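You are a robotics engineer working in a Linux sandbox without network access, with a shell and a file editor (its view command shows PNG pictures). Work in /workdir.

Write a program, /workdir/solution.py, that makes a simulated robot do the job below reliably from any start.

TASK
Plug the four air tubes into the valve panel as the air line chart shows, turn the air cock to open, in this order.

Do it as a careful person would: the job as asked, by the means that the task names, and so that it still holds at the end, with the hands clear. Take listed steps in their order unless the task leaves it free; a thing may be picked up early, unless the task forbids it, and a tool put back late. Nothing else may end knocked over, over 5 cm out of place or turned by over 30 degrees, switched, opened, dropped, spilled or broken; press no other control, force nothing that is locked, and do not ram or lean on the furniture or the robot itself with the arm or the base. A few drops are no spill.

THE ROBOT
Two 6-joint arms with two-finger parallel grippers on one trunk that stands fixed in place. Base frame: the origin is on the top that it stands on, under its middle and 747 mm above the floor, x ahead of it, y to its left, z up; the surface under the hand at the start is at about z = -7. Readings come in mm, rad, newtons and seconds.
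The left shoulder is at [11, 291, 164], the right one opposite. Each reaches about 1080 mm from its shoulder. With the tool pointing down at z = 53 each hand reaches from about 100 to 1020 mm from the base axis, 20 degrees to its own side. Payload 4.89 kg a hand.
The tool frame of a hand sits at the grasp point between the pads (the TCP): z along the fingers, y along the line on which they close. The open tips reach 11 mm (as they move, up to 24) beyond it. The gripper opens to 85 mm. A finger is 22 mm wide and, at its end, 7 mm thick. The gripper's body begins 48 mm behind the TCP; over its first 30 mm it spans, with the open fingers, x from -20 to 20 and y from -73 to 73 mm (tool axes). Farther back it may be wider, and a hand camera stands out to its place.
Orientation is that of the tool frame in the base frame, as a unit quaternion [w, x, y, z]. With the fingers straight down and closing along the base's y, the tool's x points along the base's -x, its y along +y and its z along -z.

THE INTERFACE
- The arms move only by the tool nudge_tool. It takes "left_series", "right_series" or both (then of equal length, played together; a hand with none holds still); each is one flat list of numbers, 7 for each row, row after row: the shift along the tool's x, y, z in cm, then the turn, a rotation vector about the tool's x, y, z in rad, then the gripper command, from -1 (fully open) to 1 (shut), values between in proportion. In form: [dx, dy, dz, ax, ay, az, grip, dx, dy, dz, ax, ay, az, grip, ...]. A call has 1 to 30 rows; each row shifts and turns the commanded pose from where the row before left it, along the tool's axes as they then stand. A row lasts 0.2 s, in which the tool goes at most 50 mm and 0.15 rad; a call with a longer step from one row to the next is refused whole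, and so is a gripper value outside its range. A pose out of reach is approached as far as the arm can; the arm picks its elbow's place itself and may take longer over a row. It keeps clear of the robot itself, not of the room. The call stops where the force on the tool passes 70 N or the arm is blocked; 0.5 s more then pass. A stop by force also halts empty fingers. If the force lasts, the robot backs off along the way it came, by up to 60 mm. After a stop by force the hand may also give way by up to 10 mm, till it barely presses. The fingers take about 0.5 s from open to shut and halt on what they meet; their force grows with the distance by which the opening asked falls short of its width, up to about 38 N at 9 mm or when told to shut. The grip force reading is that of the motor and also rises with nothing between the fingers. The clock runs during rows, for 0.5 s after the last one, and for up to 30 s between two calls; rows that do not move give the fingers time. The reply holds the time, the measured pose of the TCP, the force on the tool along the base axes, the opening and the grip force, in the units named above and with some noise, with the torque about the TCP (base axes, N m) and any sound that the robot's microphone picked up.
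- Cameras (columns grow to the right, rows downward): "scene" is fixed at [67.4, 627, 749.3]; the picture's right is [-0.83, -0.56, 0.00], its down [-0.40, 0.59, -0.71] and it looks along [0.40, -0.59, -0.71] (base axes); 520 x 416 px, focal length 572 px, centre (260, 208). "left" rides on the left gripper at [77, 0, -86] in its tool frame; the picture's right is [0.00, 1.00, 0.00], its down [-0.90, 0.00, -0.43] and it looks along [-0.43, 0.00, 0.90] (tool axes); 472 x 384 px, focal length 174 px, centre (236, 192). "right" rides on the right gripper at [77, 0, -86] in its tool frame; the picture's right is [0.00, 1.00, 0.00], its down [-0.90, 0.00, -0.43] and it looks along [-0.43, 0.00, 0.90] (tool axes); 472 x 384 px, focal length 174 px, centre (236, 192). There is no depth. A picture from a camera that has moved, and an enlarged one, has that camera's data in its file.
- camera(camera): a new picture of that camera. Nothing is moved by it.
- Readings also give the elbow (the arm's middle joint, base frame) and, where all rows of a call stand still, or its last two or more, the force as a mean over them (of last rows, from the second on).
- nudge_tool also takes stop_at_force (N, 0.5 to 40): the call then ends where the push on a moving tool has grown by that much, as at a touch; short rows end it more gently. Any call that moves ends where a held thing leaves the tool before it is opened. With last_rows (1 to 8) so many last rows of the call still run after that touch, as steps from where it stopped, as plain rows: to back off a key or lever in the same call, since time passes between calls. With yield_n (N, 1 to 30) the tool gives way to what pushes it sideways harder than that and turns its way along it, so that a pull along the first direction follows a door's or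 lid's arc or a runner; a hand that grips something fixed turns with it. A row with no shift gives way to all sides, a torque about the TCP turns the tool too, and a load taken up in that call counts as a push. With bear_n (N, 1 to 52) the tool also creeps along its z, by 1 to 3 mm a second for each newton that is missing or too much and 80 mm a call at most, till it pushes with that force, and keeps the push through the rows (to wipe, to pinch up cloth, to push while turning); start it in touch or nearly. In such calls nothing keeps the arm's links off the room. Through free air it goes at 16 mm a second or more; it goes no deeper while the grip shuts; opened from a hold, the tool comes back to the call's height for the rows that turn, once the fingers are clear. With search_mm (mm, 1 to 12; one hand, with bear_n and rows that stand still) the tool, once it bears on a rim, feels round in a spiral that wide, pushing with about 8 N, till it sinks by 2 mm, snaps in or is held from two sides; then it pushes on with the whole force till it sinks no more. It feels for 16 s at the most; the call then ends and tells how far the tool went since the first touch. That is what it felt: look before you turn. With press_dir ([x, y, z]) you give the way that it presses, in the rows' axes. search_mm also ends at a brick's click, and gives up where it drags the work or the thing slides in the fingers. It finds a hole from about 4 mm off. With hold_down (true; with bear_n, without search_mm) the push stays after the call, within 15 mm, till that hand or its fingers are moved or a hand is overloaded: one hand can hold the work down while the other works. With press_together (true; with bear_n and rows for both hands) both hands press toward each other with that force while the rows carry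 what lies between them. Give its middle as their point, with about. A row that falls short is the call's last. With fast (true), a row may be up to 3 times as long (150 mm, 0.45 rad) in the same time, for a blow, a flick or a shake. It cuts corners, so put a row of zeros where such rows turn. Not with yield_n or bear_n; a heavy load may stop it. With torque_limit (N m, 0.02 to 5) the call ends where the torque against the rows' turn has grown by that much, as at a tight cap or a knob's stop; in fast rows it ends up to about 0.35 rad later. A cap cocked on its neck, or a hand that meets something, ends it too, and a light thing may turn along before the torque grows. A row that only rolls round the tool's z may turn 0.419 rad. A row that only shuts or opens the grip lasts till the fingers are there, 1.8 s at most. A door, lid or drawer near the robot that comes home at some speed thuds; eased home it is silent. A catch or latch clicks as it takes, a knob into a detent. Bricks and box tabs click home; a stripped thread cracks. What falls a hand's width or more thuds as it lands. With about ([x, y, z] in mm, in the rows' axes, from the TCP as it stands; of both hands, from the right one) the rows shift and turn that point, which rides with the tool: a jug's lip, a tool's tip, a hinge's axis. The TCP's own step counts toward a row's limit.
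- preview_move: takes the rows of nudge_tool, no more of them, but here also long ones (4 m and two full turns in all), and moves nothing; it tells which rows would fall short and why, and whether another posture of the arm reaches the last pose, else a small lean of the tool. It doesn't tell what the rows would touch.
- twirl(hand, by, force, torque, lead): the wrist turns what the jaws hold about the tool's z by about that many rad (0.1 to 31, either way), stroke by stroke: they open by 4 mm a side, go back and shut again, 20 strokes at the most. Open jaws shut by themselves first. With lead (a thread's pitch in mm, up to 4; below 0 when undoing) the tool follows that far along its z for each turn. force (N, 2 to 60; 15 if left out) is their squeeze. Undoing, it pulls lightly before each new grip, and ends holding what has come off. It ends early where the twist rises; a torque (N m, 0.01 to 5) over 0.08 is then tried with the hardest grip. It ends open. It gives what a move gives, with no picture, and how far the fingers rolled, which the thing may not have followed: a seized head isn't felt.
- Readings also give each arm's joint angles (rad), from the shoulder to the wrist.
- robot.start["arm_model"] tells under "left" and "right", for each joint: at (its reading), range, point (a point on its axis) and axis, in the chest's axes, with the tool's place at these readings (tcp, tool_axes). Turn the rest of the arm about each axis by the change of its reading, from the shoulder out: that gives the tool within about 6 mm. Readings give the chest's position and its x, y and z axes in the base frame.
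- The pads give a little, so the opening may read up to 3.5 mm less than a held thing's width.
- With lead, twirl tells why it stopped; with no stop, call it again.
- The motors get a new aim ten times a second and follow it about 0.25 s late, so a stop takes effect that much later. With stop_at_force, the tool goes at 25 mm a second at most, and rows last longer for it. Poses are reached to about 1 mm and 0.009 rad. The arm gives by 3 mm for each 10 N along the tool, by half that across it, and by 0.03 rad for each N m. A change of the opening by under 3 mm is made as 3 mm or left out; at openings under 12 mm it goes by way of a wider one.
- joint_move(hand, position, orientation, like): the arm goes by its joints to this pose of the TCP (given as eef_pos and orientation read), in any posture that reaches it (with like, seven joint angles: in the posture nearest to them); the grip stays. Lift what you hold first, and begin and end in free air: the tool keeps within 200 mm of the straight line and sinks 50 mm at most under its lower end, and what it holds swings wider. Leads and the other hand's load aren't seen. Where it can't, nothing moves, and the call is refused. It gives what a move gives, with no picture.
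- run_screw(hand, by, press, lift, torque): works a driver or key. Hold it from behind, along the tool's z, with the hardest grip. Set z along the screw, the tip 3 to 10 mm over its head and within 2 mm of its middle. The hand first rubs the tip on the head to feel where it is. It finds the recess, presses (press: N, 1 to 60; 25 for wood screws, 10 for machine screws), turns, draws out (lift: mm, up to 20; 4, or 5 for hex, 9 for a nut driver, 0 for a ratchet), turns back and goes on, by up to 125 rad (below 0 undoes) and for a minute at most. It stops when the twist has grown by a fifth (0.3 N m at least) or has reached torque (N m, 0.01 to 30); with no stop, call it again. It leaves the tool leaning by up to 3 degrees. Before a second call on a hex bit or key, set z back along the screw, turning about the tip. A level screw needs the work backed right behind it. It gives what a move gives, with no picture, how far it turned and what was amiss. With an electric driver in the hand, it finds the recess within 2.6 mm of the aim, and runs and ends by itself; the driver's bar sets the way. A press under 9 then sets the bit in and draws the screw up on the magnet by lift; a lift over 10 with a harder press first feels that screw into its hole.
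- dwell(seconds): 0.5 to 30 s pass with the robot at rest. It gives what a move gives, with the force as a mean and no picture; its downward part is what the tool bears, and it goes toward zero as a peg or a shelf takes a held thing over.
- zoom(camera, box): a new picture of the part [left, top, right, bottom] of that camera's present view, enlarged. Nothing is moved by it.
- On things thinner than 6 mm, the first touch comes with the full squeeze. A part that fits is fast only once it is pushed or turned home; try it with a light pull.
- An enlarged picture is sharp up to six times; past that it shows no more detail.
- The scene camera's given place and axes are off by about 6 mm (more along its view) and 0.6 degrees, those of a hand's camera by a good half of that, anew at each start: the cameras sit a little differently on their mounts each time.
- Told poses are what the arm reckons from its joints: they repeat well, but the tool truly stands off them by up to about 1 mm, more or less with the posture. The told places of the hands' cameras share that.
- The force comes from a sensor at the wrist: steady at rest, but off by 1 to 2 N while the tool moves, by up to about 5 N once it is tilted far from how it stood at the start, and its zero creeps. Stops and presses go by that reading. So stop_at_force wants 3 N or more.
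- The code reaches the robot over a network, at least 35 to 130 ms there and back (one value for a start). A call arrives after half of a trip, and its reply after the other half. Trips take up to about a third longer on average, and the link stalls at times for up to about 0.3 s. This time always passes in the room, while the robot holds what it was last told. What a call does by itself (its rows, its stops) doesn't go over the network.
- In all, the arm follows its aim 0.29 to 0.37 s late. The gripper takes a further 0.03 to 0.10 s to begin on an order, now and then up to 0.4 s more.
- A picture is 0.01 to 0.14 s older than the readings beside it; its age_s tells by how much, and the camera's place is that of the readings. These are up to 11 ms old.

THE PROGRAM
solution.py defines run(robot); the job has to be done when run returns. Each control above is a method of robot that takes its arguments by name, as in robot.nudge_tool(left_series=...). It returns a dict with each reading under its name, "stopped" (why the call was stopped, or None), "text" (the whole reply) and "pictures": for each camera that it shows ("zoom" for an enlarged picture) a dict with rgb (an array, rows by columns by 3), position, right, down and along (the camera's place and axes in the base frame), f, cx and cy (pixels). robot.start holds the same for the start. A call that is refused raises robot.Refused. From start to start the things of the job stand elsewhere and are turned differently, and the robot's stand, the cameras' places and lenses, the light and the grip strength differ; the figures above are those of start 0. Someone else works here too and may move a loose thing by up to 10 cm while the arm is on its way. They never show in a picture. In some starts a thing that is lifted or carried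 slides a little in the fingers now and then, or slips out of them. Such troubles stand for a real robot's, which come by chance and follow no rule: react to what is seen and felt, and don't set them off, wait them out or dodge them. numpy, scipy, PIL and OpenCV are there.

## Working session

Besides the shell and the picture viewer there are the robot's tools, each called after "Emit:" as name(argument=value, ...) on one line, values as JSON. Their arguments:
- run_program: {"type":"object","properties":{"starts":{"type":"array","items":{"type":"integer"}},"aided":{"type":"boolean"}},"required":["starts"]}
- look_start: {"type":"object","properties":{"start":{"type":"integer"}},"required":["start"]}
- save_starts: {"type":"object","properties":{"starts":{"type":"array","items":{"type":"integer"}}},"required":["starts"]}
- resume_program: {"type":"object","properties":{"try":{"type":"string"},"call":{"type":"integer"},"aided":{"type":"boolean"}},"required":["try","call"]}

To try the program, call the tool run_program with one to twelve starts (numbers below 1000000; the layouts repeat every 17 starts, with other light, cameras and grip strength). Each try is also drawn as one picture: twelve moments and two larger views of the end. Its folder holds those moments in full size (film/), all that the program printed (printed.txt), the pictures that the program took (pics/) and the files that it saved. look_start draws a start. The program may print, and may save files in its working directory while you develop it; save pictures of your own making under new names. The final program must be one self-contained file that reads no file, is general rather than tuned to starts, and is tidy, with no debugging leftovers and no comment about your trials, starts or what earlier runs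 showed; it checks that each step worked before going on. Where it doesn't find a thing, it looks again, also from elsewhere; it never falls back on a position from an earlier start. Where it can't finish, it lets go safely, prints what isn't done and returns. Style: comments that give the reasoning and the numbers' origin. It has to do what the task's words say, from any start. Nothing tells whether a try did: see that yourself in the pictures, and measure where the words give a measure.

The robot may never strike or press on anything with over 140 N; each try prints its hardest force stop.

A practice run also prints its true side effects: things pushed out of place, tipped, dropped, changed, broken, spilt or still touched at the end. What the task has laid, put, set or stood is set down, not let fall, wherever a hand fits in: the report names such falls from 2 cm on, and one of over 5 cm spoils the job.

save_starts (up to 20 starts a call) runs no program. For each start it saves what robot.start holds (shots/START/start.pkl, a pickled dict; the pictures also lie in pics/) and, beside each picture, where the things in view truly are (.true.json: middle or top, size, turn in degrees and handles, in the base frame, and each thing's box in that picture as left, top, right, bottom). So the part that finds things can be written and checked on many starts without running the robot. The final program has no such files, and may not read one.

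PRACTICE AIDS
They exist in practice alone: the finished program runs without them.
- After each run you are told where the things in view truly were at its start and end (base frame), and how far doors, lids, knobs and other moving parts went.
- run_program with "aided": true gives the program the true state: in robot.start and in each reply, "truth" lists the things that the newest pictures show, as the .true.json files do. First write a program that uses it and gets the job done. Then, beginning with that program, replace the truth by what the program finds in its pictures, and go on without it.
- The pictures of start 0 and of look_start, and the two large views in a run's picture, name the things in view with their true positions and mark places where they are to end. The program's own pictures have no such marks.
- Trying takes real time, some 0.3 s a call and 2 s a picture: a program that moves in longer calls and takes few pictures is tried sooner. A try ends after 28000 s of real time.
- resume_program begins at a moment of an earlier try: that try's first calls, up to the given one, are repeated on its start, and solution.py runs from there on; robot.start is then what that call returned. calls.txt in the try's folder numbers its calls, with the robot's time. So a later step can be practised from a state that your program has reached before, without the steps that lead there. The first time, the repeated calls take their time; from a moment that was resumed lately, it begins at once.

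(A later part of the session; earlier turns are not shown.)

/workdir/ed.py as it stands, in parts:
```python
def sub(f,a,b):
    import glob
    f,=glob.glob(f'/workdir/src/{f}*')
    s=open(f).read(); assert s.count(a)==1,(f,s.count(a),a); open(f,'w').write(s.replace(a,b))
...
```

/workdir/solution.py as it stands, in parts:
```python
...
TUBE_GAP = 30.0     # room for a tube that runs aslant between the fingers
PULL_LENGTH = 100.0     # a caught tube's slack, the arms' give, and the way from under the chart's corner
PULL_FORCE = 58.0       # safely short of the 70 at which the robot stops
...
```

```bash
cd /workdir && cat src/p1_body.py && cat src/dev_log.py src/dev_note.py src/dev_aid.py
```

```text
"""Plug the four air tubes into the valve panel as the chart shows, then open the air cock.

The plugs lie flat and the ports face up.  So each plug is gripped with the fingers
at 45 degrees to its axis: the hand leans 45 degrees one way to pick it up and 45
degrees the other way to push it in, and never has to lie level near the table.
One arm works at a time, the other waits at its side.

Lengths are in mm, angles in degrees, forces in N, unless a name or comment says otherwise.
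"""
import itertools
from collections import namedtuple

import cv2
import numpy as np
from scipy import ndimage
from scipy.optimize import least_squares
from scipy.spatial import cKDTree
from scipy.spatial.distance import cdist
from scipy.spatial.transform import Rotation

UP = np.array([0.0, 0.0, 1.0])


class Setback(Exception):
    """A step did not work; the caller looks again and has another go."""


# --------------------------------------------------------------------------- geometry

# p: the TCP; R: the tool's axes as columns.  Both may be stacks of many poses.
Pose = namedtuple("Pose", "p R")
FINGERS_DOWN = np.diag([-1.0, 1.0, -1.0])


def unit(v):
    v = np.asarray(v, float)
    return v / np.linalg.norm(v, axis=-1, keepdims=True)


def wrap(angle):
    return (angle + 180.0) % 360.0 - 180.0


def bearing(v):
    return np.degrees(np.arctan2(v[..., 1], v[..., 0]))


def level(angle):
    """The level unit vector with this bearing."""
    a = np.radians(angle)
    return np.stack([np.cos(a), np.sin(a), np.zeros_like(a)], -1)


def turn(axis, angle):
    return Rotation.from_rotvec(unit(axis) * np.radians(angle)).as_matrix()


def attitude(yaw, pitch=0.0, roll=0.0):
    """Tool axes.  At yaw 0 the camera is on the robot's side of the hand; a positive
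    pitch swings the fingers to the camera's side, which puts the camera on top."""
    angles = np.stack(np.broadcast_arrays(yaw, roll, pitch), -1)
    return Rotation.from_euler("ZXY", angles, degrees=True).as_matrix() @ FINGERS_DOWN


def shifted(pose, offset):
    return Pose(pose.p + offset, pose.R)


def stacked(poses):
    return Pose(np.array([q.p for q in poses]), np.array([q.R for q in poses]))


def box_distance(points, low, high):
    """Signed distance from points to an axis-parallel box."""
    d = np.maximum(low - points, points - high)
    return np.linalg.norm(np.maximum(d, 0), axis=-1) + np.minimum(d.max(-1), 0)


def segment_distance(points, a, b):
    t = np.clip(((points - a) * (b - a)).sum(-1) / ((b - a) ** 2).sum(-1), 0, 1)
    return np.linalg.norm(points - a - t[..., None] * (b - a), axis=-1)


# --------------------------------------------------------------------------- the arm

# Link lengths and offsets, as robot.start["arm_model"] gives them.
UPPER_ARM, FOREARM, WRIST_ASIDE, WRIST_LINK, WRIST_TO_TCP = 425.0, 392.0, 134.0, 100.0, 242.0
CAMERA_AT = np.array([77.0, 0.0, -86.0])
CAMERA_AXES = np.array([[0, 1, 0], [-0.9028, 0, -0.43], [-0.43, 0, 0.9028]])  # right, down, along
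FULL_GAP = 85.0
PAD_HALF_WIDTH, PAD_THICKNESS = 11.0, 7.0


def tip_reach(gap):
    """How far the fingertips stand beyond the TCP: 24 shut, 11 open, on an arc between."""
    return 24.0 - 13.0 * (gap / FULL_GAP) ** 3


def hand_balls(gap):
    """Balls (x, y, z, radius; tool frame) that cover the gripper and its camera."""
    tip, half = tip_reach(gap), gap / 2
    balls = [(0, 0, -72, 36), (0, 0, -100, 41), (0, 0, -130, 42), (77, 0, -86, 26), (52, 0, -104, 22)]
    for s in (-1, 1):
        balls += [(x, s * (half + 3.5), tip - z, 4) for x in (-7, 0, 7) for z in (4, 12)]
        balls += [(0, s * (half + 6), tip - 24, 12), (0, s * (half + 11), tip - 42, 14),
                  (0, s * (0.7 * half + 24), tip - 62, 18), (0, s * (0.3 * half + 40), -62, 20)]
    return np.array(balls, float)


class Arm:
    """Kinematics of one arm in its usual posture (elbow up), for stacks of poses."""

    ELBOW, WRIST, HAND = 7, 14, 22

    def __init__(self, name, start):
        self.name = name
        self.side = 1.0 if name == "left" else -1.0
        model = start["arm_model"][name]
        self.base = np.array(start["chest position"]) + model["point"][0]
        self.limits = np.delete(np.degrees(model["range"]), 2, axis=0)  # the third joint is a dummy

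    def solve(self, pose):
        """Joint angles (nan out of reach) and the joints' places."""
        x, z = pose.R[..., 0], pose.R[..., 2]
        wrist = pose.p - WRIST_TO_TCP * z
        out = wrist - self.base
        with np.errstate(invalid="ignore"):
            heading = bearing(out) + self.side * np.degrees(
                np.arcsin(WRIST_ASIDE / np.hypot(out[..., 0], out[..., 1])))
            ahead, across = level(heading), level(heading + 90)
            link = unit(np.cross(z, across))
            knuckle = wrist - WRIST_LINK * link
            r, h = ((knuckle - self.base) * ahead).sum(-1), knuckle[..., 2] - self.base[2]
            bend = np.arccos((r * r + h * h - UPPER_ARM ** 2 - FOREARM ** 2) / (2 * UPPER_ARM * FOREARM))
        lift = np.arctan2(r, h) - np.arctan2(FOREARM * np.sin(bend), UPPER_ARM + FOREARM * np.cos(bend))
        joints = np.degrees(np.stack([
            -self.side * np.radians(heading), lift, bend,
            lift + bend - np.arctan2(-link[..., 2], (link * ahead).sum(-1)),
            np.arccos(np.clip(-self.side * (z * across).sum(-1), -1, 1)),
            self.side * np.arctan2((np.cross(link, x) * z).sum(-1), -(link * x).sum(-1))], -1))
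        inward = -self.side * across
        elbow = self.base + UPPER_ARM * (np.sin(lift)[..., None] * ahead + np.cos(lift)[..., None] * UP)
        places = dict(shoulder=self.base + 138 * inward, upper_end=elbow + 138 * inward, elbow=elbow,
                      fore_end=knuckle - WRIST_ASIDE * inward, knuckle=knuckle, wrist=wrist,
                      inward=inward, link=link, z=z, heading=heading)
        return joints, places

    def slack(self, joints):
        """Degrees to the nearest joint limit; negative beyond it or out of reach."""
        room = np.minimum(joints - self.limits[:, 0], self.limits[:, 1] - joints).min(-1)
        return np.nan_to_num(room, nan=-90.0)

    def balls(self, pose, gap):
        """Joint angles, the joints' places, and the centres and radii of balls that cover
        the arm from the shoulder out; ELBOW, WRIST and HAND are the first balls of these parts."""
        joints, at = self.solve(pose)
        links = [(at["shoulder"] + t / 6 * (at["upper_end"] - at["shoulder"]), 58 if t else 80) for t in range(7)]
        links += [(at["elbow"] + t * (at["fore_end"] - at["elbow"]), 50) for t in np.linspace(0, 0.85, 7)]
        links += [(at["fore_end"] + d * at["inward"], 48) for d in (-12, 55)]
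        links += [(at["knuckle"] + d * at[way], 45) for d, way in ((12, "inward"), (-18, "link"), (50, "link"))]
        links += [(at["wrist"] + d * at["z"], 45) for d in (-20, 30, 75)]
        hand = hand_balls(gap)
        centres = np.concatenate([np.stack([centre for centre, _ in links], -2),
                                  pose.p[..., None, :] + hand[:, :3] @ np.swapaxes(pose.R, -1, -2)], -2)
        return joints, at, centres, np.concatenate([[radius for _, radius in links], hand[:, 3]])

    def angles(self, pose):
        """Yaw, pitch and roll, the yaw unwrapped so that the last joint never crosses its stop."""
        yaw, roll, pitch = Rotation.from_matrix(pose.R @ FINGERS_DOWN).as_euler("ZXY", degrees=True).T
        joints, at = self.solve(pose)
        near = np.nan_to_num(self.side * joints[..., 5] + at["heading"])
        return np.array([near + wrap(yaw - near), pitch, roll])

    def between(self, a, b, step=40.0, twist=7.5):
        """Poses from a (left out) to b, straight in place and angles, one for each row."""
        start, end = self.angles(a), self.angles(b)
        change, roll = end - start, np.radians(max(abs(start[2]), abs(end[2])))
        # In a rolled hand, yaw and pitch partly add up.
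        turned = np.sqrt(change @ change + 2 * abs(change[0] * change[1]) * np.sin(roll))
        n = max(np.linalg.norm(b.p - a.p) / step, turned / twist, 1)
        t = np.linspace(0, 1, int(np.ceil(n)) + 1)[1:, None]
        return Pose(a.p + t * (b.p - a.p), attitude(*(start + t * (end - start)).T))


# ---- development only: log every call and reply
import pickle as _pk, time as _time, traceback as _tb
class Logged:
    def __init__(s, robot):
        s._r = robot; s.start = robot.start; s.Refused = robot.Refused; s.log = [('start', {}, robot.start)]; s.t0 = _time.time(); s.truth = robot.start.get('truth')
    def __getattr__(s, name):
        f = getattr(s._r, name)
        def call(**k):
            r = f(**k); s.log.append((name, k, r))
            if r.get('truth') is not None: s.truth = r['truth']
            return r
        return call
    def save(s):
        for _,_,r in s.log:
            for p in r.get('pictures',{}).values():
                if p['rgb'].ndim==3: p['rgb']=cv2.imencode('.webp',p['rgb'],[cv2.IMWRITE_WEBP_QUALITY,101])[1].ravel()
        job=JOB[0]; room=job.room; P=room.panel; C=room.chart
        _pk.dump(dict(table=room.table,walls=room.walls,panel=P and P.__dict__,chart=C and C.__dict__,mounts=[h.mount for h in job.hands],rests=[tuple(h.rest) for h in job.hands],wiring=job.wiring),open('room.pkl','wb'))
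        _pk.dump(s.log, open('log.pkl', 'wb')); print('real time', round(_time.time() - s.t0), 'cpu', round(_time.process_time()))
JOB=[]; _init=Job.__init__
def _i(s,r): _init(s,r); JOB.append(s)
Job.__init__=_i


def note(*a): open('notes.txt','a').write(' '.join(map(str,(len(ROBOT.log)-1,*a)))+'\n')
def TRUTH(p,pose=None):
    T=ROBOT.truth or []; out=[]
    for t in T:
        if t['name']==p.colour+' air plug':
            c=np.array(t['centre']); tube=[u for u in T if u['name']==p.colour+' air tube']
            if not tube: continue
            n=unit(c-min((np.array(k) for k in tube[0]['corners']),key=lambda k:np.linalg.norm(k-c))); out.append((c-3.3*n,n,t['tilt']))
    if not out: return ''
    c,n,t=min(out,key=lambda q:np.linalg.norm(q[0]-p.centre)); d=c-p.centre
    if pose is not None:
        away=unit(pose.R[:,2]*[-1,-1,0]); return f'true-model away {d@away:.1f} side {d@pose.R[:,1]:.1f} up {d[2]:.1f} tilt {t} nose.away {np.degrees(n@away):.0f}'
    return f'err {np.linalg.norm(d):.1f} dz {d[2]:.1f} ang {np.degrees(np.arccos(n@p.nose)):.0f}'

def tplugs(colour):
    T=ROBOT.truth; out=[]
    for t in T:
        if t['name']==colour+' air plug':
            c=np.array(t['centre']); tube=[u for u in T if u['name']==colour+' air tube']
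            n=unit(c-min((np.array(k) for k in tube[0]['corners']),key=lambda k:np.linalg.norm(k-c))) if tube and 'corners' in tube[0] else UP
            out.append(Plug(colour,c-3.3*n,n))
    return out
def tchart(): return [(t['centre'],t['yaw'],t['tilt']) for t in ROBOT.truth if 'chart' in t['name']]
def HOVER(hand,held): note("hover", TRUTH(held.in_room(hand.pose), hand.pose))
LAST=[None]
def NEXT(job,m):
    a=job.planner.anchor(m.plug.colour); P=job.room.panel; extra=''
    if a:
        d=m.plug.centre-P.ports[a]; extra=f'landed r {np.hypot(*d[:2]):.0f} b {wrap(bearing(d)-P.yaw):.0f} (lay {LAST[0]}) nose {wrap(bearing(m.plug.nose)-P.yaw):.0f} tilt {m.plug.tilt:.0f} z {m.plug.centre[2]-job.room.table:.0f}'
    LAST[0]=m.lay
    note("next", m.plug.colour, round(m.merit), m.hand.name, m.port or '~', 'swing', m.swing, 'lay', m.lay, 'slant', round(np.degrees(np.arcsin(m.plug.nose@m.grip.R[:,2]))), extra)
def PULL(hand,seat):
    p0=hand.pose; out=[]
    for k in range(1,14):
        r=hand.move(shifted(p0,1.5*k*UP)) if k==1 else hand.send([[*(1.5*UP@p0.R),0,0,0]])
        out.append((round(hand.pose.p[2]-p0.p[2],1),round(hand.read('force')[2]),*([r.get('heard')] if r.get('heard') else [])))
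        if r.get('heard'): break
    note('NOTE pull',hand.opening,hand.read('grip_force'),*out)
_run=run
def run(robot):
    global ROBOT
    robot=ROBOT=Logged(robot)
    try: _run(robot)
    finally: robot.save()
```

```bash
cd /workdir && sed -n 240,375p src/p9_job.py
```

```text
                            for z in (350, 290) for back in (170, 90, 240, 0)):
            self.trail.append(hand.pose)

    def set_down(self, goal):
        """Lower what the hand holds, let go and rise."""
        hand = self.hand
        hand.move(goal, step=5, stop_at_force=5)
        hand.leash, self.trail = None, []
        hand.set_gap(PICK_GAP + 4)
        hand.move(shifted(hand.pose, 60 * UP), step=20)

    def shift(self, move):
        """Move the held plug to its better place: just over the table if that way is free."""
        hand = self.hand
        goal = move.plug.moved(hand.pose, move.place)
        low = hand.between(hand.pose, shifted(goal, 20 * UP), 10)
        if hand.clearance(low, working=True).min() > 0 and self.room.panel.distance(low.p).min() > 10:
            hand.move(shifted(goal, 20 * UP), step=15)
        else:
            self.lift()
            hand.travel(shifted(goal, 50 * UP), step=25)
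        self.set_down(goal)

    def push_home(self, held, seat):
        """Feel for the bore and push; tells whether the plug clicked in.  The hand gives
        way about the plug's tip, for about its own TCP the push would cock the plug."""
        hand = self.hand
        # Push fits take up to 45 N, but much less keeps the plug from sliding in the fingers.
        for attempt, push in enumerate((dict(bear_n=32, search_mm=6), dict(bear_n=50), dict(bear_n=52))):
            if attempt == 2 or seat.p[2] - hand.pose.p[2] > Plug.NIPPLE:
                # It has slid or turned in the fingers.  The bore holds it while they grip anew.
                hand.set_gap(PICK_GAP)
                hand.move(shifted(seat, -7 * UP))
                hand.set_gap(0)
                self.check_hold()
            reply = hand.send(STILL * (1 + attempt), press_dir=held.nose.tolist(), about=held.tip.tolist(), **push)
            off = held.in_room(hand.pose).tip - held.in_room(seat).tip
            note("push", push["bear_n"], reply.get("heard"), reply.get(f"the {hand.name} tool went since the first touch"),
                 round(-off[2], 1), round(off @ unit(seat.R[:, 2] * [-1, -1, 0]), 1), round(off @ seat.R[:, 1], 1), round(hand.off_by(Pose(hand.pose.p, seat.R))), (reply["stopped"] or "")[28:50])
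            if "snap" in str(reply.get("heard")):
                return True
            if not 4 < -off[2] < 24 or np.hypot(*off[:2]) > 8:     # still on the rim, or beside it
                break
        return False

    def plug_in(self, move, held):
        hand, port = self.hand, move.port
        self.lift()
        if move.lay is not None:
            self.hoist(held)
            high, low = self.planner.lay(held, port, move.swing, move.lay)
            hand.travel(high, step=30)
            self.trail.append(high)
            hand.reach(low, step=25)
        seat, start = self.planner.seat(held, port, move.swing)
        hand.travel(start, step=25)
        self.check_hold()
        hand.reach(shifted(seat, 20 * UP), shifted(seat, 6 * UP), step=15, within=0.6)
        self.check_hold()
        self.trail += [start, shifted(seat, 20 * UP)]
        HOVER(hand, held)
        if not self.push_home(held, seat):
            hand.move(Pose(np.array([*hand.pose.p[:2], seat.p[2] + 20]), hand.pose.R), step=4)
            raise Setback(f"the {held.colour} plug did not click into port {port}")
        self.room.seated[port] = held.colour
        hand.leash, self.trail = None, []
        hand.set_gap(FREE_GAP)
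        pose = hand.pose
        hand.reach(shifted(pose, -30 * pose.R[:, 2]), start, step=20)

    def unplug(self, port):
        """Pull a tube's first end out again, and lay the tube on the table for a fresh start."""
        move = self.planner.fresh_start(port)
        if move.merit == -np.inf:
            raise Setback(f"no hand has room to empty port {port} again")
        hand, held = self.take_turn(move.hand), move.plug.in_tool(move.grip)
        seat, start = self.planner.seat(held, port, move.swing)
        home = shifted(seat, -Plug.NIPPLE * UP)
        hand.gap = FREE_GAP
        hand.travel(start, shifted(home, -30 * home.R[:, 2]), step=25)
        hand.reach(home, step=5, stop_at_force=8)
        hand.set_gap(0)
        self.check_hold()
        hand.reach(shifted(seat, 20 * UP), step=2)
        if self.room.popped or hand.opening > 11.5:
            del self.room.seated[port]
        self.room.popped = False
        self.check_hold()
        self.trail = [move.grip, shifted(move.grip, 50 * UP)]
        # High enough for the hanging end to clear the other tubes.
        hand.go_to_first(shifted(start, z * UP) for z in (360, 280, 200))
        self.hoist(held)
        self.let_go()

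    def let_go(self):
        """After a setback: take what the hand holds back the way it came, or else straight down, and let go."""
        hand = self.hand
        hand.station = hand.rest
        if hand.gap == 0 and hand.opening > 3 and self.trail:
            try:
                for pose in self.trail[:0:-1]:
                    hand.travel(pose, step=20, within=10)
                self.set_down(self.trail[0])
            except Setback:
                drop = stacked([shifted(hand.pose, -z * UP) for z in np.arange(0, hand.pose.p[2] - self.room.table, 5)])
                free = np.cumprod(hand.clearance(drop, working=True) > 0).sum()
                self.set_down(shifted(hand.pose, -5 * max(free - 1, 0) * UP))
        elif hand.gap < FULL_GAP:
            hand.leash, self.trail = None, []
            hand.set_gap(FREE_GAP + 5)
            if hand.pose.p[2] < 150:
                hand.move(shifted(hand.pose, 20 * UP - 40 * hand.pose.R[:, 2]), step=20)

    def connect_end(self):
        """Look the table over and plug in one end of a tube, moving it to a better place first if need be."""
        if self.planner.begun() and self.failures in (3, 6):
            self.unplug(self.planner.anchor(self.planner.begun()[0]))
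        for _ in range(3):
            sights = self.survey()
            # A tube is finished before the next is laid over it, and one that is caught comes last.
            colours = [colour for colour in self.planner.begun() or COLOURS if self.planner.free_ports(colour)]
            corners = {colour: not self.planner.begun() and caught_at(colour, sights) for colour in colours}
            if all(corners.values()):
                self.free_tube(*corners.popitem())
                continue
            plugs = [plug for colour in colours if not corners[colour]
                     for plug, _ in find_plugs(sights, colour)[:len(self.planner.free_ports(colour))]]
            note("seen", [(p.colour[0], *self.room.panel.local(p.centre)[:2].round().astype(int).tolist(), round(p.tilt)) for p in plugs])
            move = self.planner.next_move(plugs, sights)
            if not move:
                raise Setback("no loose plug was found where a hand can take it")
            NEXT(self, move)
            hand = self.take_turn(move.hand)
            self.planner.misses.append(move)    # until it has worked
            move, crowded = self.look_closely(move)
            held = self.pick(move, crowded)
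```

```bash
cd /workdir && cat src/p2_room.py
```

```text
# --------------------------------------------------------------------------- the room

class Panel:
    """The valve panel.  Its own frame: x toward the chart, y along the row toward port A,
    z up, origin amid the mouths of ports 1 to 4.  The sizes were measured in close
    pictures of a panel with a port pitch of 35.4; `scale` fits them to the one at hand."""

    PORTS = {"A": (11.8, 190.2), "B": (11.8, 116.2), "1": (0, 53.1), "2": (0, 17.7),
             "3": (0, -17.7), "4": (0, -53.1), "C": (11.8, -116.2), "D": (11.8, -190.2)}
    MOUTH_HEIGHT = 51.8     # of all ports, over the table
    RING_RADIUS = 4.6       # the bright rim of a port's bore
    COCK = (45.5, -276.1, -7.0)     # where the lever meets its axis
    LEVER = (17.0, 62.0)    # the red sleeve, from the axis
    PLATE = ((-44, -331, -60), (68, 254, -46))
    BLOCK = ((-15, -75, -50), (57, 75, -19))
    CYLINDERS = (((-3, 101, -50), (28, 200, -18)), ((-3, -200, -50), (28, -101, -18)))
    FITTINGS = (((30, -65, -20), (55, 65, -3)),         # solenoids
                ((4, 200, -38), (20, 230, -22)), ((4, -230, -38), (20, -200, -22)))     # rods
    SUPPLY = (((41, -260, -40), (51, -75, -28)),        # pipe
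              ((34, -298, -50), (57, -254, -3)), ((-20, -282, -11), (46, -270, -3)))    # cock, lever

    def __init__(self, origin, yaw, scale=1.0, port_shifts=np.zeros((8, 2))):
        self.origin, self.yaw, self.scale = np.array(origin, float), yaw, scale
        self.axes = turn(UP, yaw)
        self.ports = {name: self.place((*(at + shift), 0))
                      for (name, at), shift in zip(self.PORTS.items(), port_shifts)}

    def place(self, local):
        return self.origin + self.scale * np.asarray(local, float) @ self.axes.T

    def local(self, points):
        return (points - self.origin) @ self.axes / self.scale

    def solids(self, boxes, margin):
        return [self.place(list(itertools.product(*zip(np.subtract(low, margin), np.add(high, margin)))))
                for low, high in boxes]

    def distance(self, points):
        q = self.local(points)
        boxes = [self.PLATE, self.BLOCK, *self.CYLINDERS, *self.FITTINGS, *self.SUPPLY]
        boxes += [((x - 8, y - 8, -20), (x + 8, y + 8, 0)) for x, y in self.PORTS.values()]
        return self.scale * np.min([box_distance(q, *np.array(b, float)) for b in boxes], 0)


class Chart:
    """The chart, a board that leans back on a foot.  Its own frame: x into it, y to the left along
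    its face, z up, origin on the table amid its front edge; sizes are parts of its width."""

    HEIGHT, RIDGE = 0.632, 0.365

    def __init__(self, origin, yaw, width):
        self.origin, self.yaw, self.width = np.array(origin, float), yaw, width
        self.axes = turn(UP, yaw)
        self.marks = {}     # colour: points of its patch in the legend

    def on_face(self, left, up):
        """The point of the face this far left of its middle and this far up it (0 to 1)."""
        left, up = np.broadcast_arrays(left, up)
        return self.origin + self.width * np.stack([self.RIDGE * up, left, self.HEIGHT * up], -1) @ self.axes.T

    def outward(self, side):
        """The level way out past its left (1) or right (-1) edge."""
        return side * self.axes[:, 1]

    def distance(self, points):
        q = (points - self.origin) @ self.axes
        face = q @ unit([-self.HEIGHT, 0, self.RIDGE])
        d = np.stack([np.maximum(face, -q[..., 0]), np.abs(q[..., 1]) - self.width / 2,
                      q[..., 2] - self.HEIGHT * self.width], -1)
        return np.linalg.norm(np.maximum(d, 0), axis=-1) + np.minimum(d.max(-1), 0)


class Room:
    """What the arms must keep clear of, as far as it is known yet."""

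    def __init__(self):
        self.table = -5.0       # the robot stands on it, on plates of about this height
        self.walls = []
        self.panel = None
        self.chart = None
        self.seated = {}        # port name: colour of the plug in it
        self.popped = False     # whether a plug was heard to come out since they were last looked at

    def fixed_distance(self, points):
        """To the trunk (post, head and mast), the walls, the next work place and the chart."""
        distances = [segment_distance(points, np.zeros(3), 170 * UP) - 50,
                     np.linalg.norm(points - [35, 0, 130], axis=-1) - 35,
                     segment_distance(points, 170 * UP, np.array([-330.0, 0, 900])) - 32]
        # The walls stand some 20 mm behind the line at which the bench hides them.
        distances += [far + 10 - points @ outward for outward, far in self.walls]
        if self.panel:
            distances.append(box_distance(self.panel.local(points), np.array([60.0, 580, -99]), np.array([900.0, 2000, 250])))
        # Until it is found, the chart is somewhere beyond the tubes, and lower than the hands start.
        distances.append(self.chart.distance(points) if self.chart else
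                         box_distance(points, np.array([340.0, -900, -50]), np.array([1200.0, 900, 290])))
        return np.min(distances, 0)

    def floor(self, point):
        """The height of what fingers meet beside a plug at this point: the table, or the panel's plate."""
        low, high = np.array(Panel.PLATE, float)
        on_plate = box_distance(self.panel.local(point)[:2], low[:2], high[:2]) < 22
        return self.panel.place(high)[2] if on_plate else self.table

    def low_distance(self, points):
        """To the table and the panel."""
        d = points[..., 2] - self.table
        return d if self.panel is None else np.minimum(d, self.panel.distance(points))

    def arch_distance(self, points):
        """To the space in which the tubes that are plugged in may stand."""
        if not self.seated:
            return np.full(points.shape[:-1], np.inf)
        along = [Panel.PORTS[name][1] for name in self.seated]
        return box_distance(self.panel.local(points), np.array([-45, min(along) - 5, -50]),
                            np.array([15, max(along) + 5, 130]))


# --------------------------------------------------------------------------- pictures

class Picture:
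    """A picture with its camera, whose mount can be corrected afterwards."""

    def __init__(self, data, hand):
        self.rgb, self.f, self.hand, self.gap = data["rgb"], data["f"], hand, hand.gap
        self.centre = np.array([data["cx"], data["cy"]]) - 0.5  # cx and cy count from a pixel's edge
        self.told_at = np.array(data["position"], float)
        self.told_axes = np.array([data["right"], data["down"], data["along"]], float)
        R = self.told_axes.T @ CAMERA_AXES
        self.tool = Pose(self.told_at - R @ CAMERA_AT, R)
        self.remount(hand.mount)

    def remount(self, mount):
        """mount: the camera's shift (mm) and turn (degrees) on the hand, in the tool's axes."""
        self.at = self.told_at + self.tool.R @ mount[:3]
        self.axes = Rotation.from_rotvec(self.tool.R @ np.radians(mount[3:])).apply(self.told_axes)
        return self

    def project(self, points):
        q = (points - self.at) @ self.axes.T
        return self.centre + self.f * q[..., :2] / np.maximum(q[..., 2:], 1.0)

    def ray(self, pixels):
        q = (np.asarray(pixels, float) - self.centre) / self.f
        return unit(np.concatenate([q, np.ones_like(q[..., :1])], -1) @ self.axes)

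    def on_level(self, pixels, z):
        ray = self.ray(pixels)
        return self.at + ray * (z - self.at[2]) / ray[..., 2:]

    def sample(self, image, points, outside=0.0):
        """The image's values where these points appear."""
        uv = self.project(points).astype(np.float32)
        rows = uv if uv.ndim == 3 else uv.reshape(1, -1, 2)
        values = cv2.remap(image, rows, None, cv2.INTER_LINEAR, borderMode=cv2.BORDER_CONSTANT,
                           borderValue=(outside,) * 4)
        return values.reshape(uv.shape[:-1] + image.shape[2:])

    def shade(self, solids):
        """True where any of these convex solids, each given by its corners, appears."""
        mask = np.zeros(self.rgb.shape[:2], np.uint8)
        for corners in solids:
            uv = np.clip(self.project(np.array(corners, float)), -3e4, 3e4)
            cv2.fillConvexPoly(mask, cv2.convexHull(np.round(uv).astype(np.int32)), 1)
        return mask > 0

    def unhidden(self):
        """True where the hand's own fingers and body are not in the way."""
        tip, half = tip_reach(self.gap), self.gap / 2
        parts = [[(x, y, z) for x in (-22, 22) for y in (-45, 45) for z in (-47, -75)]]
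        for s in (-1, 1):
            parts.append([(x, s * y, z) for x in (-12, 12) for y, z in
                          ((half - 1, tip + 1), (half + 9, tip + 1), (half - 1, tip - 45), (half + 18, tip - 45))])
            parts.append([(x, s * y, z) for x in (-20, 20) for y, z in
                          ((half, tip - 40), (half + 30, tip - 36), (0.3 * half, -70), (78, -70))])
        return ~self.shade(self.tool.p + np.array(corners, float) @ self.tool.R.T for corners in parts)


def level_grid(centre, half_x, half_y, step, axes=np.eye(3)):
    """Points of a level rectangle, rows along the first axis and columns along the second."""
    x, y = np.meshgrid(np.arange(-half_x, half_x + step / 2, step),
                       np.arange(-half_y, half_y + step / 2, step), indexing="ij")
    return centre + x[..., None] * axes[:, 0] + y[..., None] * axes[:, 1]


# --------------------------------------------------------------------------- moving a hand

LEASH = 345.0   # a tube is about 360 long between its plugs; a held end stays this near the other


class Hand(Arm):
    """One arm with its gripper and camera."""

    def __init__(self, name, robot, readings, room):
        super().__init__(name, robot.start)
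        self.robot, self.readings, self.room = robot, readings, room
        self.gap = FULL_GAP         # the opening asked for
        self.mount = np.zeros(6)
        self.other = None
        self.leash = None           # while it holds a tube's second end: the port with the first
        # It waits at its own side, high enough for the other hand to work beneath it.
        self.rest = Pose(np.array([400.0, self.side * 380, 530]), attitude(0))
        self.station = self.rest    # where it is while the other hand works

    def read(self, what):
        return np.array(self.readings[f"{self.name}_{what}"], float)

    @property
    def pose(self):
        w, x, y, z = self.read("orientation")
        return Pose(self.read("eef_pos"), Rotation.from_quat([x, y, z, w]).as_matrix())

    @property
    def opening(self):
        return float(self.read("opening"))

    def clearance(self, pose, gap=None, working=False):
        """Room to spare (mm) at each pose, beyond a safe margin; negative where it won't do.
        A working hand may go among the tubes and put its fingertips to the table or the panel."""
        room, other = self.room, self.other
        joints, at, points, radii = self.balls(pose, max(self.opening, self.gap) if gap is None else gap)
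        index = np.arange(len(radii))
        margin = np.where(index < self.HAND, 12.0, 3.0 if working else 20.0)
        low_margin = np.where(working & (radii < 15), -np.inf, margin)
        spare = np.minimum(room.fixed_distance(points) - margin, room.low_distance(points) - low_margin)
        # A joint that gets under an arch would pull its plug out.  The shoulder has no choice.
        arch_margin = np.select([index < self.ELBOW, np.tile(not working, len(index)), index < self.HAND, radii > 21],
                                [-np.inf, 25, 5, -15], -np.inf)
        spare = np.minimum(spare, room.arch_distance(points) - arch_margin)
        # The arm's own links, as thick as the robot's controller takes them to be.
        shoulder, upper_end, elbow, fore_end = (
            at[k][..., None, :] for k in ("shoulder", "upper_end", "elbow", "fore_end"))
        for first, a, b, radius in ((self.WRIST, shoulder, upper_end, 82), (self.WRIST, shoulder, self.base, 90),
                                    (self.HAND, elbow, fore_end, 62),
                                    *((self.WRIST, arm.base * [1, 1, 0], arm.base, 85) for arm in (self, other))):
            spare[..., first:] = np.minimum(spare[..., first:], segment_distance(points[..., first:, :], a, b) - radius)
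        _, _, centres, sizes = other.balls(other.station, FULL_GAP)
        apart = cdist(points.reshape(-1, 3), centres[sizes > 10]) - sizes[sizes > 10]
        spare = np.minimum(spare, apart.min(1).reshape(spare.shape) - 28)
        spare = np.nan_to_num((spare - radii).min(-1), nan=-300)
        if self.leash is not None:
            spare = np.minimum(spare, LEASH - np.linalg.norm(pose.p - self.leash, axis=-1))
        # A degree of room in a joint is counted as 3 mm, and 4 degrees are kept in hand.
        return np.minimum(spare, 3 * (self.slack(joints) - 4))

    def routes(self, start, goal):
        """Those of some simple ways (straight, or by a few high points) that are clear, the shortest
        first.  Ways that may brush the standing tubes come last."""
        def raised(pose, z, angles=None):
            R = pose.R if angles is None else attitude(*angles)
            return Pose(np.array([*pose.p[:2], max(z, pose.p[2])]), R)

        def length(way):
            return sum(len(self.between(a, b).p) for a, b in zip([start] + way, way))

        def clear(a, b, working):
            poses = self.between(a, b, 20, 6)
            # Near its ends a way may be as tight as the ends themselves are.
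            return np.all(self.clearance(poses, working=working) >= np.min([
                np.minimum(8 * working, tight - 2 + 0.15 * np.linalg.norm(poses.p - p, axis=-1))
                for p, tight in zip(ends.p, tightness[working])], 0))

        ends = stacked([start, goal])
        tightness = {working: self.clearance(ends, working=working) for working in (False, True)}
        yaws = self.angles(start)[0], self.angles(goal)[0]
        ways = [[]]
        for z in (140, 240, 340, 420):
            if z > ends.p[:, 2].min():
                ways += [[raised(start, z)], [raised(goal, z)], [raised(start, z), raised(goal, z)]]
            ways.append([raised(start, z, (yaws[0], 0, 0)), raised(goal, z, (yaws[1], 0, 0))])
            for x, y in ((330, 0), (380, 250 * self.side), (420, -100 * self.side)):
                hub = Pose(np.array([x, y, z], float), attitude(np.mean(yaws)))
                ways += [[hub], [raised(start, z), hub, raised(goal, z)]]
        brushing = []
        for way in sorted((w + [goal] for w in ways), key=length):
            if all(clear(a, b, True) for a, b in zip([start] + way, way)):
                if all(clear(a, b, False) for a, b in zip([start] + way, way)):
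                    yield way
                else:
                    brushing.append(way)
        yield from sorted(brushing, key=lambda way: -len(way))

    def rows(self, goals, step, twist):
        """Rows of a shift (mm) and a turn (rad) in the tool's axes that lead straight through these poses."""
        rows, now = [], self.pose
        for goal in goals:
            for p, R in zip(*self.between(now, goal, step, twist)):
                rows.append([*((p - now.p) @ now.R), *Rotation.from_matrix(now.R.T @ R).as_rotvec()])
                now = Pose(p, R)
        return rows

    def series(self, rows):
        grip = np.clip(1 - 2 * self.gap / FULL_GAP, -1, 1)
        return {f"{self.name}_series": [float(v) for row in rows for v in (*np.divide(row[:3], 10), *row[3:], grip)]}

    def send(self, rows, **options):
        """Play these rows, 30 to a call; gives the last reply."""
        for i in range(0, len(rows), 30):
            reply = self.robot.nudge_tool(**self.series(rows[i:i + 30]), **options)
            self.readings.update(reply)
            self.room.popped |= "pop" in str(reply.get("heard"))
            if reply["stopped"] or "out of reach" in reply["text"]:
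                break
        return reply

    def move(self, *goals, step=40.0, twist=7.5, **options):
        """Go straight through these poses; step and twist are those of a row (0.2 s)."""
        return self.send(self.rows(goals, step, twist), **options)

    def in_reach(self, *goals):
        """Whether the robot itself would go through these poses.  A preview takes 30 rows, but long ones."""
        coarse = (self.rows(goals, 40 * k, 7.5 * k) for k in (1, 1.5, 2, 3, 5, 100))
        rows = next(rows for rows in coarse if len(rows) <= 30)
        return "fall short" not in self.robot.preview_move(**self.series(rows))["text"]

    def off_by(self, goal):
        """How far the tool is from a pose, a degree counted as a millimetre."""
        now = self.pose
        return max(np.linalg.norm(goal.p - now.p), np.degrees(Rotation.from_matrix(now.R.T @ goal.R).magnitude()))

    def reach(self, *goals, within=3.0, **options):
        """Move, and make sure that the hand has arrived.  If it is stopped, it backs off the way it came."""
        way = [self.pose, *goals]
        reply = self.move(*goals, **options)
        if not reply["stopped"] and within < self.off_by(goals[-1]) < 25:
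            reply = self.move(goals[-1], step=10)
        if "blocked" in (reply["stopped"] or ""):
            trail = way[:1] + [Pose(*pose) for a, b in zip(way, goals) for pose in zip(*self.between(a, b))]
            self.move(trail[max(0, np.argmin([self.off_by(pose) for pose in trail]) - 2)], step=20)
        if reply["stopped"] or self.off_by(goals[-1]) > max(within, 3.0):
            raise Setback(f"the {self.name} hand did not arrive: {reply['stopped'] or 'it fell short'}")

    def way_to(self, goal, *onward):
        """A clear way to the goal, and from there straight through any further poses; or None."""
        ways = (way + list(onward) for way in itertools.islice(self.routes(self.pose, goal), 5))
        return next((way for way in ways if self.in_reach(*way)), None)

    def travel(self, goal, *onward, **options):
        way = self.way_to(goal, *onward)
        if way is None:
            raise Setback(f"no clear way for the {self.name} hand")
        self.reach(*way, **options)

    def set_gap(self, gap):
        self.gap = gap
        return self.send([[0] * 6])

    def choose_rest(self):
        """As far out as the walls allow.  The shoulder turns with the arm, and must not stand over the ports."""
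        rests = stacked([Pose(np.array([x, self.side * y, 530]), attitude(0))
                         for x, y in np.linspace((400, 380), (480, 180), 11)])
        spare = self.clearance(rests) - 5
        if self.room.panel:
            _, at = self.solve(rests)
            row = (self.room.panel.place((6, y, 0)) * [1, 1, 0] for y in (-210, 210))
            housing = (at["shoulder"] + np.multiply.outer([-40, 30], at["inward"])) * [1, 1, 0]
            spare = np.minimum(spare, segment_distance(housing, *row).min(0) - 90)
        best = np.argmax(np.minimum(spare, 0))
        self.rest = self.station = Pose(rests.p[best], rests.R[best])

    def park(self):
        if self.off_by(self.rest) > 10:
            self.travel(self.rest, within=10)

    def snap(self, target=None, half=None):
        """A picture: all of the view, or as much as shows `half` mm above and below the target."""
        if target is None:
            return Picture(self.robot.camera(camera=self.name)["pictures"][self.name], self)
        lens, pose = self.robot.start["pictures"][self.name], self.pose
        q = CAMERA_AXES @ ((target - pose.p) @ pose.R - CAMERA_AT - self.mount[:3])
        size = np.array(lens["rgb"].shape[1::-1])
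        reach = size / 2 * np.clip(lens["f"] * half / q[2] / (size[1] / 2), 1 / 6, 0.9)
        middle = np.clip([lens["cx"], lens["cy"]] + lens["f"] * q[:2] / q[2], reach, size - reach)
        box = [int(round(v)) for v in (*(middle - reach), *(middle + reach))]
        return Picture(self.robot.zoom(camera=self.name, box=box)["pictures"]["zoom"], self)

    @staticmethod
    def eye_pose(eye, target, yaw, inward):
        """The pose with the camera at `eye` that has the target `inward` degrees from the tool's z,
        toward the fingers.  The fingertips are at 31, the picture's upper edge at -22."""
        sight = unit(target - eye)
        top = unit(-level(yaw) + (level(yaw) @ sight) * sight)
        c, s = np.cos(np.radians(inward)), np.sin(np.radians(inward))
        x, z = c * top - s * sight, c * sight + s * top
        R = np.column_stack([x, np.cross(z, x), z])
        return Pose(eye - R @ CAMERA_AT, R)

    def go_to_first(self, poses):
        """Go to the first of these poses that is clear and can be reached; tells whether there was one."""
        poses = list(poses)
        spare = self.clearance(stacked(poses))
        for pose in [q for q, s in zip(poses, spare) if s > 0][:6]:
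            way = self.way_to(pose)
            if way:
                self.reach(*way, within=10)
                return True
        return False
```

```bash
cd /workdir && cat src/p8_plan.py src/p5_plug.py; cat rep.py
```

```text
# --------------------------------------------------------------------------- choosing the next move

# Bearings in the panel's frame, seen from a port:
SWINGS = np.arange(-65, 66, 10.0)   # of the leaning hand that pushes a plug in
ASIDES = np.array([-75.0, -65, -55, 55, 65, 75])    # from that, of the way a tube is tipped to lay it out
FALL = 95.0                         # from that too, of the way it then falls: the gripper's body pushes it round
LANDINGS = np.arange(-90, 91, 7.5)  # at which its free end may rest,
SPAN, DROOP = 295.0, 0.6            # this far from the port, and nose down with this slope

# A move takes a plug to a port, or else to a place where it lies better.  Merits are points, 0 at best.
Move = namedtuple("Move", "merit hand plug grip port swing lay place", defaults=[None] * 5)


def comfort(spare):
    """The merit of having this much room to spare."""
    return np.where(spare > 0, np.minimum(spare, 8) - 8, -np.inf)


class Planner:
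    """Weighs the ways of taking a plug to a port."""

    def __init__(self, room, hands, wiring):
        self.room, self.hands, self.wiring = room, hands, wiring
        self.sights = []    # the latest of the table
        self.misses = []    # moves that came to nothing
        self.regrets = []   # ports from which a tube's free end fell badly
        self.known = {}     # what has been worked out since those

    def free_ports(self, colour):
        return [port for port in self.wiring[colour] if port not in self.room.seated]

    def anchor(self, colour):
        """The port that already holds one end of this tube, or None."""
        return next((port for port in self.wiring[colour] if port in self.room.seated), None)

    def begun(self):
        """The colours of the tubes with one end in."""
        return [colour for colour in COLOURS if len(self.free_ports(colour)) == 1]

    def seat(self, held, port, swing):
        """The pose that sets a held plug on the port's mouth, and the one from which it comes.
        The hand is on the chart's side, where no other tube stands in its way."""
        panel = self.room.panel
        seat = held.carried(panel.ports[port], panel.yaw + 180 + swing)
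        return seat, shifted(seat, 30 * UP + 80 * level(panel.yaw + swing))

    def lay(self, held, port, swing, lay):
        """Two poses near the port, the plug tipped toward the lay.  In the first the tube hangs clear
        of the table (it reaches 260 down and 170 aside); on the way down to the second its free end
        is laid out.  The hand is already turned to its swing, for turning it later would sweep the tube round."""
        panel = self.room.panel
        swing, lay = np.broadcast_arrays(swing, lay)
        R = turn(level(panel.yaw + lay + 90), 32) @ self.seat(held, port, swing)[0].R
        at = (panel.ports[port] + 110 * level(panel.yaw + lay)) * [1, 1, 0] - R @ held.tip
        return [Pose(at + (self.room.table + z) * UP, R) for z in (310, 110)]

    def landed(self, colour, port, landing):
        """The free end at rest.  The tube sags toward the panel, so the nose points more ahead."""
        panel = self.room.panel
        at = (panel.ports[port] + SPAN * level(panel.yaw + landing)) * [1, 1, 0]
        return Plug(colour, at + (self.room.table + 14) * UP, unit(level(panel.yaw + 0.7 * landing) - DROOP * UP))

    def at_port(self, hand, held, port):
        """The merit and the hand's yaw for each of SWINGS."""
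        key = hand.name, port, round(held.nose[2], 2)
            seats, starts = self.seat(held, port, SWINGS)
            spare = np.min([hand.clearance(q, FREE_GAP, True)
                            for q in (shifted(seats, -15 * UP), shifted(seats, 20 * UP), starts)], 0)
            self.known[key] = comfort(spare), hand.angles(seats)[0]
        merit, yaws = self.known[key]
        # Much of a swing meets the next plug.
        along = Panel.PORTS[port][1]
        beside = [np.sign(y - along) for _, y in map(Panel.PORTS.get, self.room.seated) if abs(y - along) < 50]
        return merit - np.where(np.isin(np.sign(SWINGS), beside), 0.8, 0.15) * np.maximum(np.abs(SWINGS) - 35, 0), yaws

    def lay_merits(self, hand, held, port):
        """The merit of each of ASIDES for each of SWINGS."""
        key = "lay", hand.name, port, round(held.nose[2], 2)
            swing, aside = (a.ravel() for a in np.meshgrid(SWINGS, ASIDES, indexing="ij"))
            poses = self.lay(held, port, swing, swing + aside)
            spare = np.min([hand.clearance(q, PICK_GAP, True) for q in poses], 0)
            turns = hand.angles(poses[1])[0] - np.repeat(self.at_port(hand, held, port)[1], len(ASIDES))
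            merit = comfort(np.minimum(spare, 90 - np.abs(turns))) - 0.1 * np.abs(np.abs(aside) - 65)
            self.known[key] = merit.reshape(len(SWINGS), len(ASIDES))

    def prospects(self, colour, port):
        """For each of LANDINGS from this port, the merit of finishing the tube from thereabouts."""
        if port not in self.known:
            other, = set(self.wiring[colour]) - {port}
            merits = []
            for landing in LANDINGS:
                plug = self.landed(colour, port, landing)
                room = min(self.room.chart.distance(plug.tip), self.room.panel.distance(plug.centre) - 15)
                merits.append(max(self.best_move(hand, plug, other, False).merit for hand in self.hands)
                              + min(0, room - 20) - 60 * litter(plug, self.sights))
            # It lands within some 12 degrees of the aim.
            self.known[port] = ndimage.gaussian_filter1d(np.maximum(merits, -50), 1.6, mode="constant", cval=-50)
        return self.known[port] - 12 * self.regrets.count(port)

    @staticmethod
    def grip_merits(hand, plug, grips):
        out = plug.way_out(grips.R)
        spare = np.min([hand.clearance(shifted(grips, d * out), PICK_GAP, True) for d in (0, 30, 60)], 0)
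        return comfort(spare) - np.sqrt(np.arange(len(spare)))

    def best_move(self, hand, plug, port, first_end):
        """The best way for this hand to take this plug to this port."""
        grips, raised = plug.grips(self.room.floor(plug.centre))
        grip_merits = self.grip_merits(hand, plug, grips) + comfort(5 * (3.5 - raised))
        best = Move(-np.inf, hand, plug)
        ahead = self.prospects(plug.colour, port) if first_end else None
        for grip, merit, yaw in zip(map(Pose, *grips), grip_merits, hand.angles(grips)[0]):
            if merit <= best.merit:
                continue
            held = plug.in_tool(grip)
            swing_merits, yaws = self.at_port(hand, held, port)
            if first_end:
                landings = SWINGS[:, None] + FALL * np.sign(ASIDES)
                merits = self.lay_merits(hand, held, port) + np.interp(landings, LANDINGS, ahead, -np.inf, -np.inf)
            else:
                # Turning the long way round would wind the tube about the fingers,
                # and leaning toward its other port would put the hand under its arch.
                turns = np.abs(yaws[:, None] - yaw)
                outward = SWINGS[:, None] * (1 if port == self.wiring[plug.colour][0] else -1)
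                merits = (comfort(np.minimum(175 - turns, outward + 30))
                          - 0.3 * np.maximum(turns - 110, 0) - 0.05 * np.abs(outward - 20))
            merits = merit + swing_merits[:, None] + merits
            i, j = np.unravel_index(merits.argmax(), merits.shape)
            if merits[i, j] > best.merit:
                lay = SWINGS[i] + ASIDES[j] if first_end else None
                best = Move(merits[i, j], hand, plug, grip, port, SWINGS[i], lay)
        return best

    def plug_ins(self, plug):
        """The best move of each hand to each of this plug's free ports."""
        ports, crowded = self.free_ports(plug.colour), 30 * crowding(plug, self.sights).sum()
        moves = [self.best_move(hand, plug, port, len(ports) == 2) for hand in self.hands for port in ports]
        return [move._replace(merit=move.merit - crowded) for move in moves]

    def best_shift(self, hand, plug, place):
        """The best way for this hand to move this plug to a place.  Any grip will do for that."""
        (p, R), _ = plug.grips(self.room.floor(plug.centre), (15, 0, 30, -15, 45, -30))
        grips = Pose(np.concatenate([p, p]), np.concatenate([R, R * [-1, -1, 1]]))
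        goals = plug.moved(grips, place)
        merits = (self.grip_merits(hand, plug, grips)
                  + comfort(np.min([hand.clearance(shifted(goals, z * UP), PICK_GAP, True) for z in (5, 60)], 0))
                  + comfort(185 - np.abs(hand.angles(goals)[0] - hand.angles(grips)[0])))
        best = merits.argmax()
        return Move(merits[best], hand, plug, Pose(grips.p[best], grips.R[best]), place=place)

    def shifts(self, plug):
        """Moves that bring an awkward plug round its tube's port, or else aside."""
        anchor = self.anchor(plug.colour)
        if anchor:
            places = zip((self.landed(plug.colour, anchor, b) for b in LANDINGS), self.prospects(plug.colour, anchor))
        else:
            foot, way = np.array([*plug.centre[:2], self.room.table + Plug.RADIUS]), bearing(plug.nose)
            places = [Plug(plug.colour, foot + 250 * (level(way + a) - level(way)), level(way + a))
                      for a in (-50, -30, -15, 15, 30, 50)]
            places = [(place, max(move.merit for move in self.plug_ins(place))) for place in places]
        cost, moves = 22 + 15 * crowding(plug, self.sights).sum(), []
        for (place, merit), hand in itertools.product(places, self.hands):
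            distance = np.linalg.norm(place.centre - plug.centre)
            if merit > -30 and distance > 50:
                move = self.best_shift(hand, plug, place)
                moves.append(move._replace(merit=move.merit + merit - cost - 0.02 * distance))
        return moves

    def fresh_start(self, port):
        """A move from a free place on the table to this port, to be played backward."""
        panel = self.room.panel
        places = [Plug(self.room.seated[port], panel.place((x, 200 * side, Plug.RADIUS - Panel.MOUTH_HEIGHT)),
                       level(panel.yaw + 90 * side)) for x in (140, 180, 220) for side in (-1, 1)]
        self.regrets.append(port)
        return max((self.best_move(hand, place, port, False) for hand in self.hands for place in places),
                   key=lambda move: move.merit - 60 * litter(move.plug, self.sights))

    def again(self, move, plug):
        """The same move for the plug as it has been seen from close by."""
        if move.place:
            return self.best_shift(move.hand, plug, move.place)
        return self.best_move(move.hand, plug, move.port, move.lay is not None)

    def doubt(self, move):
        """Points against a move that is like one that has failed."""
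        return sum((35 if miss.hand is move.hand else 20) * (1 if bool(miss.port) == bool(move.port) else 0.3)
                   for miss in self.misses if np.linalg.norm(miss.plug.centre - move.plug.centre) < 12)

    def next_move(self, plugs, sights):
        """The best way to go on, or None."""
        self.sights, self.known = sights, {}
        loose = {colour for colour in COLOURS if not self.anchor(colour)}
        # A loose tube that lies on top would be carried along.
        order = {colour: -45 * len(loose & set().union(*(s.lying_across(colour) for s in sights)))
                 for colour in COLOURS}
        best = (-np.inf, None)
        for plug in plugs:
            moves = self.plug_ins(plug)
            if max(move.merit - self.doubt(move) for move in moves) < -22:
                moves += self.shifts(plug)
            for move in moves:
                merit = move.merit - self.doubt(move) + order[plug.colour]
                best = max(best, (merit, move), key=lambda option: option[0])
        return best[1]


# --------------------------------------------------------------------------- plugs

PICK_GAP = 18.5     # 2.5 mm to spare on each side of a plug, and narrow between other tubes
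FREE_GAP = 21.0     # enough to let go of a plug, and clear of the next port's
PAD_CORNER = np.array([-PAD_HALF_WIDTH, 0, tip_reach(13)])     # the lowest, as the hand leans to pick
SLANTS = (45, 37, 53, 30, 22)   # of the hand from the upright, over a plug that lies flat


def lowest_fingertip(pose):
    corners = list(itertools.product((-PAD_HALF_WIDTH, PAD_HALF_WIDTH),
                                     np.array([-1, 1]) * (PICK_GAP / 2 + PAD_THICKNESS), [PAD_CORNER[2]]))
    return pose.p[2] + np.min(corners @ pose.R[2])


class Plug(namedtuple("Plug", "colour centre nose")):
    """A plug: the middle of its coloured body, and the way its metal nipple points."""

    RADIUS, HALF, NIPPLE = 6.65, 11.2, 12.0
    # Points of its coloured outline, as (along the axis, aside, toward the rim's bulge): the body's
    # sides and front rim, then the collar behind it (radius 5, to -16) and the tube (radius 3).
    OUTLINE = np.array([(along, side * aside, out) for side in (-1, 1) for along, aside, out in (
        (-8, 6.65, 0), (-4, 6.65, 0), (0, 6.65, 0), (3, 6.65, 0), (6, 6.65, 0), (9, 6.65, 0),
        (11.2, 5.2, 4.1), (11.2, 4.0, 5.3), (11.2, 2.5, 6.2), (11.2, 0.8, 6.6),
        (-10.5, 5.9, -3.1), (-14, 5, 0), (-15.9, 4.1, -2.9), (-20, 3, 0), (-24, 3, 0), (-28, 3, 0), (-32, 3, 0))])

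    @property
    def tip(self):
        return self.centre + (self.HALF + self.NIPPLE) * self.nose

    @property
    def tilt(self):
        return np.degrees(np.arcsin(-self.nose[2]))

    def grips(self, floor, slants=SLANTS):
        """Tool poses that hold it, the best first, and how much too high the floor keeps each.
        A pad's corner reaches just past the plug's underside, and so far behind its middle
        that the fingers end 3 mm short of the port's collet."""
        poses, raised = [], []
        for spin, slant in itertools.product((0, 20, -20, 40, -40, 65, -65), slants):
            R = turn(self.nose, spin) @ attitude(bearing(self.nose) + 180, slant - self.tilt)
            back = np.interp(slant, (22, 30, 37, 45, 53), (12.4, 11, 8.6, 4.5, 1.5))
            p = self.centre - back * self.nose + 6.5 * np.cross(self.nose, R[:, 1]) - R @ PAD_CORNER
            sunk = max(floor + 0.7 - lowest_fingertip(Pose(p, R)), 0)
            # Only a plug that stands up off the floor can be taken from aside.
            if spin == 0 or sunk < 1:
                poses.append(Pose(p + sunk * UP, R))
                raised.append(sunk)
        return stacked(poses), np.array(raised)

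    def way_out(self, R):
        """The way by which fingers with these axes come and go: the steepest that passes
        the plug on both sides, unless that runs along the tube."""
        up = unit(UP - R[..., 2, 1, None] * R[..., 1])
        return np.where((up + R[..., 2]) @ self.nose[:, None] > 0, up, -R[..., 2])

    def in_tool(self, pose):
        return Plug(self.colour, (self.centre - pose.p) @ pose.R, self.nose @ pose.R)

    def in_room(self, pose):
        return Plug(self.colour, pose.p + pose.R @ self.centre, pose.R @ self.nose)

    def moved(self, grip, place):
        """The pose that takes the plug, held with this grip, to that place by a level turn."""
        about = turn(UP, bearing(place.nose) - bearing(self.nose))
        return Pose(place.centre + (grip.p - self.centre) @ about.T, about @ grip.R)

    def carried(self, tip, yaw, tilt=90.0):
        """For a plug given in the tool's frame: the pose that has its tip at this point, nose down by `tilt`."""
        R = attitude(yaw, np.degrees(np.arctan2(self.nose[2], self.nose[0])) - tilt)
        return Pose(tip - R @ self.tip, R)
import sys,glob,re
# rep.py prefix [full]
for d in sorted(glob.glob(f'runs/{sys.argv[1]}*'),key=lambda d:int(d.split('start')[-1])):
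    try: L=open(d+'/notes.txt').read().split('\n')
    except: print(d,'no notes'); continue
    print('==',d,' '.join(''.join([w[2][0],w[4][0].upper(),w[5]])+f'({w[3]})' for w in map(str.split,L) if len(w)>5 and w[1]=='next'))
    for i,l in enumerate(L):
        w=l.split()
        if len(w)<2: continue
        odd=(w[1] in('SETBACK','GAVE','angle','NOTE') or (w[1]=='push' and (w[3]!='snap' or w[2]!='32')) or (w[1]=='descent' and w[2]=='True' and float(w[4])>1)
             or (w[1]=='close' and (float(w[2])<.85 or ('err' in w and float(w[w.index('err')+1])>2.5)))
             or (w[1]=='hover' and len(w)>9 and (max(abs(float(w[k])) for k in(4,6,8))>2.2 or int(w[10])>5)))
        if odd or len(sys.argv)>2: print('   ',l[:170])
```

```bash
cd /workdir && cat ed.py && python - <<'E'
from ed import *
sub('p9','PULL_LENGTH = 100.0 ','PULL_LENGTH = 108.0 ')
E
./build.sh src/dev_log.py src/dev_note.py src/dev_aid.py && wc -l solution.py; df -h . | tail -1; du -sh runs
```

```text
def sub(f,a,b):
    import glob
    f,=glob.glob(f'/workdir/src/{f}*')
    s=open(f).read(); assert s.count(a)==1,(f,s.count(a),a); open(f,'w').write(s.replace(a,b))
def cut(f,a,b,new):
    "replace from marker a up to (not including) marker b (None: the end)"
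    import glob
    f,=glob.glob(f'/workdir/src/{f}*')
    s=open(f).read(); assert s.count(a)==1,(f,s.count(a),a); i=s.index(a); j=len(s) if b is None else s.index(b,i+1); open(f,'w').write(s[:i]+new+s[j:])
1956 solution.py
/dev/vda        252G  3.2G   78G   4% /
1.7G	runs
```

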